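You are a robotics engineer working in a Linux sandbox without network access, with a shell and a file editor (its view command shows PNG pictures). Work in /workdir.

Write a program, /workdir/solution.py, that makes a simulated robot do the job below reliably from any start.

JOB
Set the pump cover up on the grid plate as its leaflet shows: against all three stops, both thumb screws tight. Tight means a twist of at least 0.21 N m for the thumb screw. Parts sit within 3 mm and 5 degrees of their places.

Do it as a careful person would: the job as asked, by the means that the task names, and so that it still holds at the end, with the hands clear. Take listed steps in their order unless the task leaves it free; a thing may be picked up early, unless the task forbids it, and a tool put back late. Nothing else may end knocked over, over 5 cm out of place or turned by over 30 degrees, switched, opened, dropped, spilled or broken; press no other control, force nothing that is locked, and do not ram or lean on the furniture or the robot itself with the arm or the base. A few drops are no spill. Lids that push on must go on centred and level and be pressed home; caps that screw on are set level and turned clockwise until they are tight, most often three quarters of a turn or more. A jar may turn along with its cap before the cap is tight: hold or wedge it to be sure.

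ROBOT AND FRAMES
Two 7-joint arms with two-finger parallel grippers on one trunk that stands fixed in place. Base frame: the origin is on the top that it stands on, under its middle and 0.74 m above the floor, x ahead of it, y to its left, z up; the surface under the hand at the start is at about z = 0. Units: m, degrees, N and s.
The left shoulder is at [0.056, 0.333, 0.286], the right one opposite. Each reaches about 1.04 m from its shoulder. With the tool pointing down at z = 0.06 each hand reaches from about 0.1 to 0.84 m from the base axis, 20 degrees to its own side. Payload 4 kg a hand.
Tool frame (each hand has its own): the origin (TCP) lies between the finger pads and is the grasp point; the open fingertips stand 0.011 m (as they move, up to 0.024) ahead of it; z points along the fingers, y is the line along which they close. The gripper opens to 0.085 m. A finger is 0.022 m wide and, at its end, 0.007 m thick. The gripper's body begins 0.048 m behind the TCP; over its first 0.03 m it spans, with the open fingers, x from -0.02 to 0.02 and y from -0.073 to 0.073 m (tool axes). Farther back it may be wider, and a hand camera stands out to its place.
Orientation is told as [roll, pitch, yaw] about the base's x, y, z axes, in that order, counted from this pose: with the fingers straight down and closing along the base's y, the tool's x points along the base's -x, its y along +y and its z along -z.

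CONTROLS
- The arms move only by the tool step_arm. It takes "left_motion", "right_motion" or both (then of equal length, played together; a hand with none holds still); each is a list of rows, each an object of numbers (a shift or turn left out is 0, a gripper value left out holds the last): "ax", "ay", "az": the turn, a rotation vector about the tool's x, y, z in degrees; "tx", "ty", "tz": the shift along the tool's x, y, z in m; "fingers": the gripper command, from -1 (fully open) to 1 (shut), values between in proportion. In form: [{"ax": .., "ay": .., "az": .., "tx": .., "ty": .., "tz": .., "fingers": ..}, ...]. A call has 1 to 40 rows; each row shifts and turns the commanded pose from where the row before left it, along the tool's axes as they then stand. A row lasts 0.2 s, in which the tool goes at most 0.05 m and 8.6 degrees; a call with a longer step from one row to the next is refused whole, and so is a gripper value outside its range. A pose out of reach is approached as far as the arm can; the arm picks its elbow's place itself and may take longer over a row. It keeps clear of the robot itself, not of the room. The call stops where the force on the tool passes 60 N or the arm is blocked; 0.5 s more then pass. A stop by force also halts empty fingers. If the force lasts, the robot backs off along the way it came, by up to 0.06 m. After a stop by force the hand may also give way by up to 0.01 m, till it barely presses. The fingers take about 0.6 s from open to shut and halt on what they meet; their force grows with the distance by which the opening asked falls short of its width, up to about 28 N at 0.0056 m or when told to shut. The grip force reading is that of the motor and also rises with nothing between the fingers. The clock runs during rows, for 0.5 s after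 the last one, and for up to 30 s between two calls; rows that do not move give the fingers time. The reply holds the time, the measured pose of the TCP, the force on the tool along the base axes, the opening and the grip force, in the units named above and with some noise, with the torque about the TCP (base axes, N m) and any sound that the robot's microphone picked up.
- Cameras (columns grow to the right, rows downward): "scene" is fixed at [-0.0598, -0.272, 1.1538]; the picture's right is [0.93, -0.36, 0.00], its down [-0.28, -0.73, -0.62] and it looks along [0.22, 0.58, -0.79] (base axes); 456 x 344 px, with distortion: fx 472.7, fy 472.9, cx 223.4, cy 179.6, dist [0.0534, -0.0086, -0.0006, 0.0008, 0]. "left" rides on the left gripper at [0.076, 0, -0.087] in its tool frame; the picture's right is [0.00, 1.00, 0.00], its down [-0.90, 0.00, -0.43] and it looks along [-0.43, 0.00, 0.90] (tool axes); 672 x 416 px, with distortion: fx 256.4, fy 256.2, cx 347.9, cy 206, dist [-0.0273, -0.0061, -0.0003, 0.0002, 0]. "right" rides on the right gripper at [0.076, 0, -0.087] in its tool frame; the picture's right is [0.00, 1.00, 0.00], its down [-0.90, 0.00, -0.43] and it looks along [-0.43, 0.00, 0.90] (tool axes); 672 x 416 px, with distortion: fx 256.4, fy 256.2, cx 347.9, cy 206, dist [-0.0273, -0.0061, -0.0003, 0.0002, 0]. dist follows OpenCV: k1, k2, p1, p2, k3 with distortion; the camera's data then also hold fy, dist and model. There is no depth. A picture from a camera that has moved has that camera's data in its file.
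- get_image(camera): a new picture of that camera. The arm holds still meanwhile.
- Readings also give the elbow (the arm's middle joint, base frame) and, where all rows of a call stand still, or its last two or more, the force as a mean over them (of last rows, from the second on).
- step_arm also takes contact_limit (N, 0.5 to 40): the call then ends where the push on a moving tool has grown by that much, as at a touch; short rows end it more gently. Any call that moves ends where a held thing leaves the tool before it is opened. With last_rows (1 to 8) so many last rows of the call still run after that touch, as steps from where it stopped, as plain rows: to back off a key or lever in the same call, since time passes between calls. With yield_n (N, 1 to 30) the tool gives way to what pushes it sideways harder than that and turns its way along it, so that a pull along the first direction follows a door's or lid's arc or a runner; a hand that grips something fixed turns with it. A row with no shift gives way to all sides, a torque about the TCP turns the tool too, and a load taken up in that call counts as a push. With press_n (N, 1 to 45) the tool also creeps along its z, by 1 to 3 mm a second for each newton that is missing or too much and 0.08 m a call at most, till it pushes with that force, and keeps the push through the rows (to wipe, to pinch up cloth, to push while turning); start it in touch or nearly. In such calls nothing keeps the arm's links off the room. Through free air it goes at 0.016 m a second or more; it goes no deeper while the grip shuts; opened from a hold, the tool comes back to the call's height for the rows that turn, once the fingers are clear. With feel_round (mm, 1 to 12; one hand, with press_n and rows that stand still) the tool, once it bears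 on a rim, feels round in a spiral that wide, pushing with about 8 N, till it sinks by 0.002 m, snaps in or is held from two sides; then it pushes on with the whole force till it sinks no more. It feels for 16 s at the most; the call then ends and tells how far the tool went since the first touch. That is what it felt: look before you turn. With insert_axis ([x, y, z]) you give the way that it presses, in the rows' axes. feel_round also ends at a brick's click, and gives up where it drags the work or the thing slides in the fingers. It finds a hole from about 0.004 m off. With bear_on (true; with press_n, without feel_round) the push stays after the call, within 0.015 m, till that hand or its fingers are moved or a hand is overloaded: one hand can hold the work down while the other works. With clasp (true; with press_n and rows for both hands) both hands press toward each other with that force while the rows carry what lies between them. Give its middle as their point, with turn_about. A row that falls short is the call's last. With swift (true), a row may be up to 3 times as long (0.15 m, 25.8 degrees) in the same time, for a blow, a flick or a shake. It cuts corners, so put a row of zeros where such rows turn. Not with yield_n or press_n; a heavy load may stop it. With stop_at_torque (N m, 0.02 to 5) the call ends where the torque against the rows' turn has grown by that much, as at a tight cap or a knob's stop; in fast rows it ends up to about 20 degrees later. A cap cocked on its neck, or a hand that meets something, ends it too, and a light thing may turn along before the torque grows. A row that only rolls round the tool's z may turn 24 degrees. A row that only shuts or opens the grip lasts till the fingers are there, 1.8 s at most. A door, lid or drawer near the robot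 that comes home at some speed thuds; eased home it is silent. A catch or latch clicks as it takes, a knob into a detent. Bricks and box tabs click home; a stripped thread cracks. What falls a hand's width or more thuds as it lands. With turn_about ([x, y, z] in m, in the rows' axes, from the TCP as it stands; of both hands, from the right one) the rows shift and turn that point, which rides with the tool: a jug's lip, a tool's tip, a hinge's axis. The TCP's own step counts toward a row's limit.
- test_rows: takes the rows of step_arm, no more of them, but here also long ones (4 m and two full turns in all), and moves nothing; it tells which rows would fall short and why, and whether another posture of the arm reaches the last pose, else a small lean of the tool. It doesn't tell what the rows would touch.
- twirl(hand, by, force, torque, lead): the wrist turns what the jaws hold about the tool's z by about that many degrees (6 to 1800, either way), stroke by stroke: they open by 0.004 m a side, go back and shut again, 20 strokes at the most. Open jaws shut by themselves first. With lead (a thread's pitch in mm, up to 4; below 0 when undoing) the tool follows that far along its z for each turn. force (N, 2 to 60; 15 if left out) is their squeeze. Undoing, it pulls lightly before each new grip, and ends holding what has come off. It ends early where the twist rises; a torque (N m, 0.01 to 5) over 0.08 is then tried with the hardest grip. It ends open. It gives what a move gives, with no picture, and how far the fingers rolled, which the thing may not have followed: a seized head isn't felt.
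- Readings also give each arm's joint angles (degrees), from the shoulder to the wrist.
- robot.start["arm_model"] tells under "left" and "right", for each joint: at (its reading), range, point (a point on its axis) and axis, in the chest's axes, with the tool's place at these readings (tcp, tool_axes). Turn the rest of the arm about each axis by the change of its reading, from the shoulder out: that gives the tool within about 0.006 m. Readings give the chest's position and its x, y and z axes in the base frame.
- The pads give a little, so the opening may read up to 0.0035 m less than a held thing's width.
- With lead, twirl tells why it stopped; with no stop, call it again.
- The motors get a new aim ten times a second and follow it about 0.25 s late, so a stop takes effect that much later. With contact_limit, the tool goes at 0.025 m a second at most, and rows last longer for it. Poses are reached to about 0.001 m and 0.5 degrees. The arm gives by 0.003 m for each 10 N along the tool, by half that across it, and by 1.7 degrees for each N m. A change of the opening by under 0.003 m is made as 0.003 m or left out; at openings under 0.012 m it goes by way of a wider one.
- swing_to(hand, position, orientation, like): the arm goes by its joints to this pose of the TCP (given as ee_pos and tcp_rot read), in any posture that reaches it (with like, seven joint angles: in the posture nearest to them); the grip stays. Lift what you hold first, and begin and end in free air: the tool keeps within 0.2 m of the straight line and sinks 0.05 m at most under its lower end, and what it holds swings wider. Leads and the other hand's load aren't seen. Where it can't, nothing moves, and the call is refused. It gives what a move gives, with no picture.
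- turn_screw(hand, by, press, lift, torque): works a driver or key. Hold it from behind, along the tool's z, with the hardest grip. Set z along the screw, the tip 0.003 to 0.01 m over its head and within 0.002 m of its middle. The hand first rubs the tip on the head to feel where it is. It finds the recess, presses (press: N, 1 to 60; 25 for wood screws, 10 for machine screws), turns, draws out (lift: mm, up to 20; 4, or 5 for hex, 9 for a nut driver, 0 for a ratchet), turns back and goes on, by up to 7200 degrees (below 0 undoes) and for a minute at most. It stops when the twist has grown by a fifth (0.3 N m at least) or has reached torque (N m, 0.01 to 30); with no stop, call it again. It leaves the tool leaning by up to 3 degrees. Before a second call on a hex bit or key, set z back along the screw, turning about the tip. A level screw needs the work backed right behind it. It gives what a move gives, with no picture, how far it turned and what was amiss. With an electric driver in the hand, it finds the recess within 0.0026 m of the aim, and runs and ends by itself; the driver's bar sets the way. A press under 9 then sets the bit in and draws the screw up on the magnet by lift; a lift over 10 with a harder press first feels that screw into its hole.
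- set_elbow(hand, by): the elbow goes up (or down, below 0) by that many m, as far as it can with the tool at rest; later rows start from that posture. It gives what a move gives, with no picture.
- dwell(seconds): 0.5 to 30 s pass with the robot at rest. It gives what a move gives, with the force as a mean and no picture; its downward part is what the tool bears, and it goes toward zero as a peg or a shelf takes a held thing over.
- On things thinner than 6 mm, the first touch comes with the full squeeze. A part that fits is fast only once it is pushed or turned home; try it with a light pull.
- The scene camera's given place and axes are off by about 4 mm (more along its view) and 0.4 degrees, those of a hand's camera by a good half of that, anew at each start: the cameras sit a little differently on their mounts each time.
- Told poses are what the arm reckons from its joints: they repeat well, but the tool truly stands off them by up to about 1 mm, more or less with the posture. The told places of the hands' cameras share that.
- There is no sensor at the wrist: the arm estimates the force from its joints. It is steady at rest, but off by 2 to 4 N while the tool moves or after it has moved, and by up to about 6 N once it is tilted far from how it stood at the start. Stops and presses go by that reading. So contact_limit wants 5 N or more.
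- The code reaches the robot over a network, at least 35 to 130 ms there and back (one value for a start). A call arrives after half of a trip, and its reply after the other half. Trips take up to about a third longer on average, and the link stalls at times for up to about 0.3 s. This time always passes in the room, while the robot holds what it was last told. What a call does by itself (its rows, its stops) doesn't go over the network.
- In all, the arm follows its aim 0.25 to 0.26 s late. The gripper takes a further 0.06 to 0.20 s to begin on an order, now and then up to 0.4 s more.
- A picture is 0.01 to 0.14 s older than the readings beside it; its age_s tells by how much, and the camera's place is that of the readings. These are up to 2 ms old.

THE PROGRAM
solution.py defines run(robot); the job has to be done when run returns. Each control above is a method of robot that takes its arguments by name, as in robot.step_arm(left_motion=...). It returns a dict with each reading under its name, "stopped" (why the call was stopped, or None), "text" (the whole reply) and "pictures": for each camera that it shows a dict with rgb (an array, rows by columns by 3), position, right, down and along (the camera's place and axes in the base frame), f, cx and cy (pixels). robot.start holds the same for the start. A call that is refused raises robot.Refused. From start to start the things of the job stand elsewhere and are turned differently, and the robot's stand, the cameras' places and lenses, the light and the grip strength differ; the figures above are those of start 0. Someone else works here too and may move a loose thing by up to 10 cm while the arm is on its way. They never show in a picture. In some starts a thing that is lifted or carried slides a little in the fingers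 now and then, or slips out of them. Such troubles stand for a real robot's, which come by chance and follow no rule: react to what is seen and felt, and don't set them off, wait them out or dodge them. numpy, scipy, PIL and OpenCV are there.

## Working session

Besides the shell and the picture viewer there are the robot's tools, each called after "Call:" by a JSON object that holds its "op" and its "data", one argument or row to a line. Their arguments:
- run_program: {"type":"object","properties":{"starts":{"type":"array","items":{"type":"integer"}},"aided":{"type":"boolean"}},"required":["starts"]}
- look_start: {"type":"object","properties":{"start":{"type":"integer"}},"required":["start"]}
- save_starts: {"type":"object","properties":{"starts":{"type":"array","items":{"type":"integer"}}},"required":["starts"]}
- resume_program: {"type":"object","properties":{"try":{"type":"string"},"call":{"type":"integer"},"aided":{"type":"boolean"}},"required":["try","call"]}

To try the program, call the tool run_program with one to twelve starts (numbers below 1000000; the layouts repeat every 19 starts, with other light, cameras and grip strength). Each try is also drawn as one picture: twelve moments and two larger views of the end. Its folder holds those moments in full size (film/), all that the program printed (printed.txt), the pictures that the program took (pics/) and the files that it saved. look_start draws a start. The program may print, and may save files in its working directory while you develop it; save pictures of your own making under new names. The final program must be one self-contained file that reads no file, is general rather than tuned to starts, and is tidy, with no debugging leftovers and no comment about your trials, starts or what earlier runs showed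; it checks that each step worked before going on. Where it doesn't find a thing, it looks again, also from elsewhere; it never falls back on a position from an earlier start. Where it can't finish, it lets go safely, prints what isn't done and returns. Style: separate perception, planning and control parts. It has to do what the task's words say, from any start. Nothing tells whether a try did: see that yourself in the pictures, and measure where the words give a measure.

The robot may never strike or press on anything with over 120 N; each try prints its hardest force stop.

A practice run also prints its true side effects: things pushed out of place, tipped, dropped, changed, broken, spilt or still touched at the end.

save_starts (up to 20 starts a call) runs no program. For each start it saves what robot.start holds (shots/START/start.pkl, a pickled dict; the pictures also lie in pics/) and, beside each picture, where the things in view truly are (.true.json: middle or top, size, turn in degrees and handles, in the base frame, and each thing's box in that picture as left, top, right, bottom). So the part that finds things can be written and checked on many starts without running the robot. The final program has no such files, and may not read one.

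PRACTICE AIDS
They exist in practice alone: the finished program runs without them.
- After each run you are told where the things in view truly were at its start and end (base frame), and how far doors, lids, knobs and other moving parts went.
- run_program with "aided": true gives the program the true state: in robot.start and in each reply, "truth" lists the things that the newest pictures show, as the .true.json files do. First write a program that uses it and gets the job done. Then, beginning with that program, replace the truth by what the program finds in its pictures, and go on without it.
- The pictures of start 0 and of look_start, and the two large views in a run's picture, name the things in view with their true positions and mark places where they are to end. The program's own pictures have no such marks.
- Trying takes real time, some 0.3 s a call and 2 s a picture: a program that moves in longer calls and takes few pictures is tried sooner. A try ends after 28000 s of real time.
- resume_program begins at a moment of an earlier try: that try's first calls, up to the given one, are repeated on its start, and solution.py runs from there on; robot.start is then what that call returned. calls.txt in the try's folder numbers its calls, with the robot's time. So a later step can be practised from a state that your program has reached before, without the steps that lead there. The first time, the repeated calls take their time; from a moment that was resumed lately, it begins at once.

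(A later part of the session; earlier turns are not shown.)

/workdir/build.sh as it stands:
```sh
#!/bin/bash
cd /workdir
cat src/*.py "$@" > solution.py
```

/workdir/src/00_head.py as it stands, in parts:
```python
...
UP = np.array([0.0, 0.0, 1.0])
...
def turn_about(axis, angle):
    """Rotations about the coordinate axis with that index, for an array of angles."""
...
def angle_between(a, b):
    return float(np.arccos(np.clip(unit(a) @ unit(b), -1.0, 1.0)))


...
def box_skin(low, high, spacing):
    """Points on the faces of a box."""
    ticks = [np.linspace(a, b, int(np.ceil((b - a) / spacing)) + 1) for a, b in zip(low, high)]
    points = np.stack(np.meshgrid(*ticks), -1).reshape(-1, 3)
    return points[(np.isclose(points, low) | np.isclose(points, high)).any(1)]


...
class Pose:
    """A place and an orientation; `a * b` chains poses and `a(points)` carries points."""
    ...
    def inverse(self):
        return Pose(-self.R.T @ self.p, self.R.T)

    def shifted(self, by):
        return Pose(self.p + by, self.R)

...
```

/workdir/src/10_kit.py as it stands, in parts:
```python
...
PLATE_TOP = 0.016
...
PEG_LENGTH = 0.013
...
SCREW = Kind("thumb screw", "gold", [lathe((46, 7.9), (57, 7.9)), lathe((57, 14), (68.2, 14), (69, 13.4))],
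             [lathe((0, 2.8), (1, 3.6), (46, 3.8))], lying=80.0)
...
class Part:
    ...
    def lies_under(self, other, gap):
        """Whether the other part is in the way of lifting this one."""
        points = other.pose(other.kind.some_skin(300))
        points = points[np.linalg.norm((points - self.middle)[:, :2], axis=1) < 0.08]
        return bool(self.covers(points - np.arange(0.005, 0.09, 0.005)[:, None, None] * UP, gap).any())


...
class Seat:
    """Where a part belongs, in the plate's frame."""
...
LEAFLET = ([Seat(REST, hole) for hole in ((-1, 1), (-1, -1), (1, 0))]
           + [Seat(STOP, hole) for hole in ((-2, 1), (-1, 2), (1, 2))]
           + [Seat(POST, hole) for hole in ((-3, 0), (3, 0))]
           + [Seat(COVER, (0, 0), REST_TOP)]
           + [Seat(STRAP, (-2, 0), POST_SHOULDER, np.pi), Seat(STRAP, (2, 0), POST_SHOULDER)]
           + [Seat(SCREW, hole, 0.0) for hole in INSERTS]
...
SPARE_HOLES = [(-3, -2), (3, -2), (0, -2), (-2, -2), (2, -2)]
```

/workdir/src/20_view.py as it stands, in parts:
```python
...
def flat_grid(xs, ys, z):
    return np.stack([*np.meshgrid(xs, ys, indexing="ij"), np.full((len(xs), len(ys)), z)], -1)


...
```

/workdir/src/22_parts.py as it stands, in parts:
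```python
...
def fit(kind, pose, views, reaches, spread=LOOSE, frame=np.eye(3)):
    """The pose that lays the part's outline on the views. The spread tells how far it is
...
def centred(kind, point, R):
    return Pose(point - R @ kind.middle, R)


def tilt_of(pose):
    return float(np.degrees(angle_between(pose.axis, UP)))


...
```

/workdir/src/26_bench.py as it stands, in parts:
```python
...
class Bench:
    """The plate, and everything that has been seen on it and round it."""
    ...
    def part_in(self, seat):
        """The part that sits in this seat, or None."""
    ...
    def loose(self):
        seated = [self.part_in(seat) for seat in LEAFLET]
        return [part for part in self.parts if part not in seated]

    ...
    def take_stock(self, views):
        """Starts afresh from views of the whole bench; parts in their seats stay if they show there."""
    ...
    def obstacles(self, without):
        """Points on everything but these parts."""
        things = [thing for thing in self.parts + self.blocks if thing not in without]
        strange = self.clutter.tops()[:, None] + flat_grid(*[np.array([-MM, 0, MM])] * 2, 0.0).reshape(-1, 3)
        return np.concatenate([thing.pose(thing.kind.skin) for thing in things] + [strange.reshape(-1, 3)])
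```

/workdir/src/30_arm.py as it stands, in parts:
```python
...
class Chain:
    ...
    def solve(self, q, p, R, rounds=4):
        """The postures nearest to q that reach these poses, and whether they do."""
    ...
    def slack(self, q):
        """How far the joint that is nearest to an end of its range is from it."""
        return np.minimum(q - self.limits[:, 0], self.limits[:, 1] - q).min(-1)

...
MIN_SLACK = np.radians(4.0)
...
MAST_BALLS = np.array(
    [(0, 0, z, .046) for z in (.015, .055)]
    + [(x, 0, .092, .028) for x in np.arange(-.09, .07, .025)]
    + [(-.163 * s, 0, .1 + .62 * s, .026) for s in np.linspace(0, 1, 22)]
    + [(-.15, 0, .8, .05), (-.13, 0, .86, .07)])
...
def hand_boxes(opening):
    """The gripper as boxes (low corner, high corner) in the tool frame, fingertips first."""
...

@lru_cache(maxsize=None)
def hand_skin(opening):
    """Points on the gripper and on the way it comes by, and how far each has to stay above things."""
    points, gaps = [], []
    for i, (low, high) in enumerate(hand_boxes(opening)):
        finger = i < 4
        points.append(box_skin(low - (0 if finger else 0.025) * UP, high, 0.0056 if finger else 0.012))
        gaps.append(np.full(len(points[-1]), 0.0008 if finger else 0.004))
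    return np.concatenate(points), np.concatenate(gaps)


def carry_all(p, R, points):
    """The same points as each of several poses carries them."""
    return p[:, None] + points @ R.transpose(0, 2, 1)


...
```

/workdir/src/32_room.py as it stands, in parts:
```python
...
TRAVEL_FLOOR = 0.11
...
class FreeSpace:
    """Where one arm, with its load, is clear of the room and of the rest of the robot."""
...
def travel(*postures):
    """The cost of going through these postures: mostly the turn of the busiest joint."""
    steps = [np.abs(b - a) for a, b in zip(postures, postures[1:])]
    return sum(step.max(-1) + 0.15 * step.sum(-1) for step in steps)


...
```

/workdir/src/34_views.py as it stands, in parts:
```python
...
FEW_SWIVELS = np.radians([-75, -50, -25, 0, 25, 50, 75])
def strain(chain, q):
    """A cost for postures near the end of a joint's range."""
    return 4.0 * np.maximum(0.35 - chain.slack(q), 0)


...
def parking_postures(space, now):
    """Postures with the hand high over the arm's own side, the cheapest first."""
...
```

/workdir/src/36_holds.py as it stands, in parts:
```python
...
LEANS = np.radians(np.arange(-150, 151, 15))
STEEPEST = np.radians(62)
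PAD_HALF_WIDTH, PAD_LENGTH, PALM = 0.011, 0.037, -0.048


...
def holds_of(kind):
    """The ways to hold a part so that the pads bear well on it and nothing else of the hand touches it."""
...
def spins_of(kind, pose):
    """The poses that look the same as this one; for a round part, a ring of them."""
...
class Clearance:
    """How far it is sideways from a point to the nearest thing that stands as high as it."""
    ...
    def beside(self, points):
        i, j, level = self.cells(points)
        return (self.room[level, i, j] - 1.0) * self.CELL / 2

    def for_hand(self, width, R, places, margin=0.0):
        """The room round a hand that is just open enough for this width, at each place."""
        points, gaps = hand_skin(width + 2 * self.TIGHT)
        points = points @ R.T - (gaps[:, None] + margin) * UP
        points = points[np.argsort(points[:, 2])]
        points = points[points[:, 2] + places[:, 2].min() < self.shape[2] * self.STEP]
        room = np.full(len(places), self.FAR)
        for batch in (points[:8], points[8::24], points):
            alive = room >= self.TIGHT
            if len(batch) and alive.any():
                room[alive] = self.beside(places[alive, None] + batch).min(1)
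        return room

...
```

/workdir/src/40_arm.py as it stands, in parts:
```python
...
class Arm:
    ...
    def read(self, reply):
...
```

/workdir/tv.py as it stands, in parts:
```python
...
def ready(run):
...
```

```bash
cd /workdir && python3 - <<'EOF'
p='/workdir/src/30_arm.py'; s=open(p).read()
old=s[s.index('@lru_cache(maxsize=None)\ndef hand_skin'):s.index('def carry_all')]
new='''@lru_cache(maxsize=None)
def hand_skin(opening, coarseness=1):
    """Points on the gripper, and how far each has to stay above whatever lies below it."""
    points, gaps = [], []
    for i, box in enumerate(hand_boxes(opening)):
        finger = i < 4
        points.append(box_skin(*box, coarseness * (0.0056 if finger else 0.011)))
        gaps.append(np.full(len(points[-1]), 0.0008 if finger else 0.004))
    return np.concatenate(points), np.concatenate(gaps)


'''
s=s.replace(old,new); open(p,'w').write(s)
p='/workdir/src/36_holds.py'; s=open(p).read()
old=s[s.index('    def for_hand(self'):]
new='''    def for_hand(self, width, R, places, margin=0.0, coarseness=1):
        """The room round a hand that is just open enough for this width, at each place."""
        points, gaps = hand_skin(width + 2 * self.TIGHT, coarseness)
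        points = points @ R.T - (gaps[:, None] + margin) * UP
        points = points[np.argsort(points[:, 2])]
        room = self.beside(places[:, None] + points[:8]).min(1)
        points = points[points[:, 2] + places[:, 2].min() < self.shape[2] * self.STEP]
        alive = room >= self.TIGHT
        if len(points) and alive.any():
            room[alive] = self.beside(places[alive, None] + points).min(1)
        return room

    def cost(self, width, R, places, exact):
        """What the lack of room costs at each place; infinite where the hand does not fit."""
        room = self.for_hand(width, R, places, coarseness=1 if exact else 4)
        fits = room >= self.TIGHT
        if exact and fits.any() and R[2, 2] > -0.98:
            for back in (STAND_OFF / 3, STAND_OFF):
                room[fits] = np.minimum(room, self.for_hand(width, R, places - back * R[:, 2]))[fits]
            fits = room >= self.TIGHT
        cost = np.where(fits, 0.008 / (np.maximum(room, 0) + self.TIGHT), np.inf)
        if fits.any():
            cost[fits] += 0.5 * (self.for_hand(width, R, places[fits], 0.002, coarseness=4) < self.TIGHT)
        return cost

    def opening(self, width, tool):
        """The opening that leaves as much room inside the fingers as outside them."""
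        room = self.for_hand(width, tool.R, tool.p[None])[0]
        return width + 2 * float(np.clip((self.TIGHT + room) / 2, 0.002, 0.008))
'''
s=s.replace(old,new).replace("STEEPEST = np.radians(62)\n","STEEPEST = np.radians(62)\nSTAND_OFF = 0.08\n"); open(p,'w').write(s)
EOF
cat > src/38_moves.py <<'EOF'


# ======================================================================================
# Planning: which part goes where, and in which hand
# ======================================================================================

@dataclass(frozen=True, eq=False)
class Stance:
    """How the hand stands at one end of a move."""
    part_pose: Pose
    tool: Pose
    posture: np.ndarray
    opening: float

    @property
    def stand_off(self):
        return self.tool.shifted(-STAND_OFF * self.tool.axis)


@dataclass(frozen=True, eq=False)
class Goal:
    """A pose to bring a part to: in a seat of the plate, or else on the bench."""
    pose: Pose
    seat: Seat = None


@dataclass(frozen=True, eq=False)
class Move:
    arm: object
    part: Part
    goal: Goal
    width: float
    pick: Stance
    place: Stance
    cost: float


def cheapest(moves):
    return min((move for move in moves if move), key=lambda move: move.cost, default=None)


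class Planner:
    """Plans moves for the bench as it is now. Each arm comes with its free space, and the
    setbacks are (arm, tool pose) pairs that did not work."""
    EASY = 8.0

    def __init__(self, bench, spaces, setbacks):
        self.bench, self.spaces, self.setbacks = bench, spaces, setbacks
        self.maps = {}

    def clearance(self, *without):
        if without not in self.maps:
            self.maps = {without: Clearance(self.bench.plate, self.bench.obstacles(without))}
        return self.maps[without]

    def reach(self, arm, p, R):
        """For each tool pose the best posture to come down to it in, and what that costs."""
        space, chain = self.spaces[arm], arm.chain
        postures, costs = np.zeros((len(p), 7)), np.full(len(p), np.inf)
        q, index = chain.postures(p, R, FEW_SWIVELS)
        cost = 0.08 * travel(arm.posture, q)
        for back, lift in ((0, 0), (0, TRAVEL_FLOOR + 0.02), (STAND_OFF, 0.07)):
            if len(q):
                there, reached = chain.solve(q, p[index] - back * R[index, :, 2] + lift * UP, R[index], rounds=5)
                gaps = space.gaps(there)
                cost = cost + strain(chain, there) / 2 + 15 * np.maximum(0.035 - gaps, 0)
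                good = reached & (chain.slack(there) > MIN_SLACK) & (gaps > (0.012 if lift else 0.002))
                q, index, cost = q[good], index[good], cost[good]
        for i in np.argsort(-cost):
            postures[index[i]], costs[index[i]] = q[i], cost[i]
        for failed, tool in self.setbacks:
            if failed is arm:
                near = np.linalg.norm(p - tool.p, axis=-1) < 0.03
                costs += 1.5 * near * ((R * tool.R).sum((1, 2)) > 2.85)
        return postures, costs

    def transfer(self, part, goals, without=None, limit=np.inf):
        """The cheapest move that takes a part straight to one of these goals, or None."""
        clearance = self.clearance(*(without or [part]))
        starts = [(pose, None) for pose in spins_of(part.kind, part.pose)]
        ends = [(pose, goal) for goal in goals for pose in spins_of(part.kind, goal.pose)]
        families = []
        for holds in holds_of(part.kind):
            picks, places = self.handy(holds, starts, 0.6), self.handy(holds, ends, 0.2)
            if picks and places:
                least = holds.costs.min() + sum(min(way[2] for way in ways) for ways in (picks, places))
                families.append((least, holds, picks, places))
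        best = None
        for least, *family in sorted(families, key=lambda family: family[0]):
            if least + 1.5 < (best.cost if best else limit):
                best = cheapest([best, self.best_of(part, clearance, *family)])
        return best

    @staticmethod
    def handy(holds, poses, most_roll):
        """Of these (pose, goal) pairs, those that keep the hand upright enough, each with a cost."""
        ways = []
        for pose, goal in poses:
            R = pose.R @ holds.R
            tilt, roll = angle_between(R[:, 2], -UP), abs(R[2, 1])
            if tilt < STEEPEST and roll < most_roll:
                ways.append((pose, goal, 1.1 * tilt + 2 * roll))
        return ways

    def best_of(self, part, clearance, holds, *both):
        """The cheapest move with one family of holds and these ways to pick and to place."""
        places, costs, both = holds.places, holds.costs, list(both)
        for exact in (False, True):
            tables = []
            for end, ways in enumerate(both):
                table = np.array([clearance.cost(holds.width, pose.R @ holds.R, pose(places), exact) + cost
                                  for pose, _, cost in ways])
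                useful = np.isfinite(table).any(1)
                if not useful.any():
                    return None
                both[end] = list(itertools.compress(ways, useful))
                tables.append(table[useful])
            if not exact:
                worth = [costs + tables[0].min(0) + tables[1].min(0)]
                worth += [worth[0] - table.min(0).clip(0, 9) + table.clip(0, 9).mean(0) for table in tables]
                keep = np.unique(np.argsort(worth, axis=1)[:, :6])
                places, costs = places[keep], costs[keep]
        moves = []
        for arm in self.spaces:
            reaches = [self.reach(arm, np.array([pose(places[i]) for (pose, *_), i in zip(ways, table.argmin(1))]),
                                  np.array([pose.R @ holds.R for pose, *_ in ways]))
                       for ways, table in zip(both, tables)]
            (q0, reach0), (q1, reach1) = reaches
            total = (costs + (tables[0] + reach0[:, None])[:, None] + (tables[1] + reach1[:, None])
                     + 0.08 * travel(q0[:, None], q1)[..., None])
            i, j, k = np.unravel_index(total.argmin(), total.shape)
            if np.isfinite(total[i, j, k]):
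                stances = []
                for (pose, *_), q in ((both[0][i], q0[i]), (both[1][j], q1[j])):
                    tool = pose * Pose(places[k], holds.R)
                    stances.append(Stance(pose, tool, q, clearance.opening(holds.width, tool)))
                moves.append(Move(arm, part, both[1][j][1], holds.width, *stances, total[i, j, k]))
        return cheapest(moves)

    def spare_holes(self, part):
        """Goals in the free holes along the plate's front."""
        if part.kind.flat:
            return []
        depth = -PLATE_TOP if part.kind is SCREW else -PEG_LENGTH
        goals = [self.goal_of(Seat(part.kind, hole, depth)) for hole in SPARE_HOLES]
        return [goal for goal in goals if not self.in_the_way(Part(part.kind, goal.pose), 0.012)][:3]

    def spare_spots(self, part, shun=()):
        """Goals on the roomiest free spots of the bench, where the part lies on its side or face."""
        plate, kind = self.bench.plate, part.kind
        spots = plate(flat_grid(np.arange(-0.28, 0.27, 0.01), np.arange(-0.3, 0.15, 0.01), 0.001 - PLATE_TOP))
        spots = spots.reshape(-1, 3)
        room = self.clearance(part).beside(spots)
        posts = [MAST_BALLS[0], *(arm.chain.base for arm in self.spaces), *shun]
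        room = np.min([room] + [np.linalg.norm((spots - post[:3])[:, :2], axis=1) - 0.08 for post in posts], 0)
        worth = np.where(room > np.linalg.norm(kind.corners - kind.middle, axis=1).max() + 0.005,
                         room - 0.08 * np.linalg.norm(spots - part.middle, axis=1), -1)
        goals = []
        while worth.max() > -1 and len(goals) < 36:
            spot = spots[worth.argmax()]
            worth[np.linalg.norm(spots - spot, axis=1) < 0.07] = -1
            for yaw in np.radians(range(0, 360, 30)):
                pose = centred(kind, spot, turn_about(2, yaw) @ turn_about(1, 0 if kind.flat else np.radians(kind.lying)))
                goals.append(Goal(pose.shifted(-pose(kind.corners)[:, 2].min() * UP)))
        return goals

    def goal_of(self, seat):
        return Goal(self.bench.plate * seat.pose, seat)

    def in_the_way(self, part, gap):
        """The loose parts that lie over this one."""
        return [other for other in self.bench.loose() if other is not part and part.lies_under(other, gap)]

    def set_aside(self, part, shun):
        """A move that takes a part out of the way, to somewhere far from these points."""
        holes = [goal for goal in self.spare_holes(part)
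                 if all(np.linalg.norm(goal.pose.p - point) > 0.06 for point in shun)]
        return ((part.kind is not SCREW and holes and self.transfer(part, holes))
                or self.transfer(part, self.spare_spots(part, shun) + holes))

    def by_way_of(self, part, stations, goals):
        """A move to a station from which the part can go on to one of the goals, at the cost of both."""
        for _ in range(4):
            move = self.transfer(part, stations) if stations else None
            if move is None:
                return None
            onward = self.transfer(Part(part.kind, move.goal.pose), goals, without=[part])
            if onward:
                return replace(move, cost=move.cost + onward.cost - 3)
            stations = [goal for goal in stations if np.linalg.norm(goal.pose.p - move.goal.pose.p) > 0.025]
        return None

    def making_room(self, part, goals):
        """A move that takes away a neighbour which keeps the hand from the part or from its goal."""
        ends = [part.middle, goals[0].pose.p]

        def distance(other):
            return min(np.linalg.norm(other.middle - end) for end in ends)

        near = sorted((other for other in self.bench.loose() if other is not part and distance(other) < 0.12),
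                      key=distance)
        for crowd in [[other] for other in near[:3]] + [near] * (len(near) > 1):
            onward = self.transfer(part, goals, without=[part, *crowd])
            for other in crowd if onward else []:
                move = self.set_aside(other, ends)
                if move:
                    return replace(move, cost=move.cost + onward.cost - 3)
        return None

    def towards(self, seat):
        """The next move on the way to filling a seat, or None."""
        goal = self.goal_of(seat)
        parts = [part for part in self.bench.loose() if part.kind is seat.kind]
        blockers = self.in_the_way(Part(seat.kind, goal.pose), 0.003)
        if any(blocker not in parts for blocker in blockers) or len(blockers) > 1:
            return cheapest(self.set_aside(blocker, [goal.pose.p]) for blocker in blockers)
        parts = blockers or parts
        free = [part for part in parts if not self.in_the_way(part, -0.0015)]
        if not free:
            return cheapest(self.set_aside(other, [part.middle, goal.pose.p])
                            for part in parts for other in self.in_the_way(part, -0.0015))
        best = None
        for part in sorted(free, key=lambda part: tilt_of(part.pose)):
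            best = cheapest([best, self.transfer(part, [goal], limit=best.cost if best else np.inf)])
        for part in free:
            holes = self.spare_holes(part)
            for plan in (lambda: self.by_way_of(part, holes, [goal]),
                         lambda: self.making_room(part, [goal, *holes]),
                         lambda: self.by_way_of(part, self.spare_spots(part), [goal, *holes])):
                if best is None or best.cost > self.EASY:
                    best = cheapest([best, plan()])
        return best
EOF
cat > t3.py <<'EOF'
# offline planning test on survey data
from tv import *
import time,sys,pickle,os
def bench_of(run,n=10):
    rig,V,st,P=ready('runs/'+run); pl=list(P.values())[0]
    b=Bench(pl); b.take_stock(V[:n]); return rig,b
def spaces_of(rig,b):
    park={}
    for a in rig.arms:
        o=rig.other(a); park[a]=parking_postures(FreeSpace(a.chain,b.plate,o.chain,o.posture),a.posture)[0]
    return {a:FreeSpace(a.chain,b.plate,rig.other(a).chain,park[rig.other(a)]) for a in rig.arms}
def lean(st): return np.degrees(angle_between(st.tool.axis,-UP))*np.sign(st.tool.R[2,0]+1e-9)
def describe(m,b):
    u=b.plate.inverse()(m.part.middle)
    return f"{m.arm.side[0]} {m.part.kind.name} ({u[0]:.3f},{u[1]:.3f}) T{tilt_of(m.part.pose):.0f} -> {m.goal.seat.hole if m.goal.seat else 'bench'} w{m.width*1e3:.0f} lean {lean(m.pick):.0f}/{lean(m.place):.0f} gap {(m.pick.opening-m.width)*500:.1f}/{(m.place.opening-m.width)*500:.1f} cost {m.cost:.1f}"
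def simulate(rig,b,quiet=False):
    S=spaces_of(rig,b)
    for seat in LEAFLET:
        for k in range(4):
            if b.part_in(seat): break
            t=time.time(); m=Planner(b,S,[]).towards(seat)
            if m is None:
                print('  NO MOVE',seat,f'{time.time()-t:.1f}s',[(b.plate.inverse()(p.middle).round(3),round(tilt_of(p.pose))) for p in b.loose() if p.kind is seat.kind])
                for p in b.loose():
                    if p.kind is seat.kind: p.pose=b.plate*seat.pose; break
                break
            if not quiet or m.cost>6.5 or m.goal.seat is not seat: print('  ',describe(m,b),f'{time.time()-t:.1f}s')
            m.part.pose=m.place.part_pose; m.arm.posture=m.place.posture
if __name__=='__main__':
    for run in sys.argv[1:]:
        t=time.time();rig,b=bench_of(run);print(run,len(b.parts),time.time()-t); simulate(rig,b)
EOF
./build.sh && python3 t3.py 007_start1 008_start6
```

```text
007_start1 15 14.7538423538208
   r rest (-0.016,-0.160) T0 -> (-1, 1) w20 lean -0/0 gap 8.0/8.0 cost 1.6 2.0s
   r rest (-0.317,-0.029) T0 -> (-1, -1) w20 lean -15/-15 gap 8.0/8.0 cost 2.3 1.3s
   r rest (-0.162,-0.037) T180 -> bench w20 lean -30/60 gap 2.0/8.0 cost 9.9 2.0s
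   r rest (-0.100,-0.300) T90 -> (1, 0) w20 lean -30/60 gap 8.0/8.0 cost 5.9 0.7s
   r stop (-0.126,0.090) T0 -> (-2, 1) w16 lean -0/0 gap 8.0/8.0 cost 1.4 2.3s
   r stop (-0.051,-0.117) T0 -> (-1, 2) w16 lean 0/0 gap 8.0/8.0 cost 1.5 1.3s
   r stop (-0.148,-0.190) T0 -> (1, 2) w16 lean -15/-15 gap 8.0/8.0 cost 1.9 1.2s
   r heel post (0.076,0.118) T0 -> (-3, 0) w18 lean 0/0 gap 8.0/8.0 cost 1.5 1.5s
   r heel post (0.154,-0.082) T0 -> (3, 0) w18 lean 0/0 gap 8.0/8.0 cost 1.9 0.7s
   r cover (-0.000,0.159) T0 -> (0, 0) w34 lean 0/0 gap 8.0/8.0 cost 1.5 0.4s
   r strap (0.229,0.180) T0 -> (-2, 0) w20 lean 0/0 gap 8.0/4.5 cost 2.6 1.2s
  NO MOVE strap at hole (2, 0) 1.7s [(array([-0.136,  0.172, -0.009]), 0)]
   r thumb screw (0.142,-0.049) T80 -> (-2, 0) w28 lean -24/60 gap 2.5/8.0 cost 6.5 2.4s
   l thumb screw (0.283,0.020) T80 -> bench w8 lean 5/5 gap 3.0/8.0 cost 5.3 3.1s
   l thumb screw (0.230,-0.250) T80 -> (2, 0) w28 lean 20/-60 gap 8.0/8.0 cost 4.3 0.6s
   r tower (0.164,0.119) T0 -> (-3, 2) w26 lean -0/0 gap 8.0/8.0 cost 1.4 2.0s
   l tower (0.265,-0.149) T0 -> (3, 2) w26 lean -0/0 gap 8.0/8.0 cost 2.0 0.4s
008_start6 15 12.745841264724731
   l rest (-0.238,0.159) T0 -> (-1, 1) w20 lean 0/0 gap 8.0/8.0 cost 1.7 2.0s
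   l rest (-0.339,0.030) T0 -> (-1, -1) w20 lean -15/-15 gap 8.0/8.0 cost 3.1 1.4s
   l rest (-0.081,0.134) T180 -> bench w20 lean -30/60 gap 8.0/8.0 cost 9.3 6.2s
   l rest (-0.080,-0.180) T90 -> (1, 0) w20 lean 45/-45 gap 8.0/8.0 cost 6.8 0.7s
   l stop (-0.201,-0.212) T0 -> (-2, 1) w16 lean 0/0 gap 8.0/8.0 cost 2.0 1.5s
   l stop (-0.255,-0.141) T0 -> (-1, 2) w16 lean 0/0 gap 8.0/8.0 cost 1.6 1.1s
   l stop (-0.137,0.140) T90 -> bench w16 lean 0/0 gap 8.0/8.0 cost 4.3 19.1s
   l stop (-0.210,-0.180) T90 -> (1, 2) w16 lean 45/-45 gap 8.0/8.0 cost 5.1 1.2s
   l heel post (0.116,0.103) T90 -> (-3, 0) w18 lean -30/60 gap 2.0/8.0 cost 6.6 1.2s
   r heel post (0.189,0.135) T90 -> bench w18 lean 0/0 gap 5.5/8.0 cost 4.8 3.6s
   r heel post (0.260,-0.220) T90 -> (3, 0) w18 lean 45/-45 gap 8.0/8.0 cost 5.5 0.6s
   l cover (0.056,0.164) T0 -> (0, 0) w34 lean 0/0 gap 8.0/8.0 cost 1.9 0.3s
   l strap (-0.040,0.137) T0 -> (-2, 0) w20 lean 0/0 gap 8.0/4.5 cost 2.8 0.7s
   l strap (0.248,0.167) T0 -> (2, 0) w20 lean 0/0 gap 8.0/4.5 cost 3.5 0.4s
   l thumb screw (0.250,0.023) T0 -> (-2, 0) w28 lean 0/0 gap 8.0/8.0 cost 1.7 0.9s
   r thumb screw (0.143,0.004) T80 -> bench w8 lean 5/5 gap 4.8/8.0 cost 4.8 2.4s
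   r thumb screw (0.260,-0.220) T80 -> (2, 0) w28 lean 20/-60 gap 8.0/8.0 cost 3.9 0.7s
   l tower (0.287,-0.111) T0 -> (-3, 2) w26 lean -0/0 gap 8.0/8.0 cost 2.2 0.9s
   l tower (0.232,-0.082) T0 -> (3, 2) w26 lean -15/-15 gap 8.0/8.0 cost 2.1 0.5s/workdir/solution.py:1477: RuntimeWarning: overflow encountered in multiply
  self.room[level] = np.minimum(2 * cv2.distanceTransform(free, cv2.DIST_L2, 5), 2 * self.FAR / self.CELL)
```

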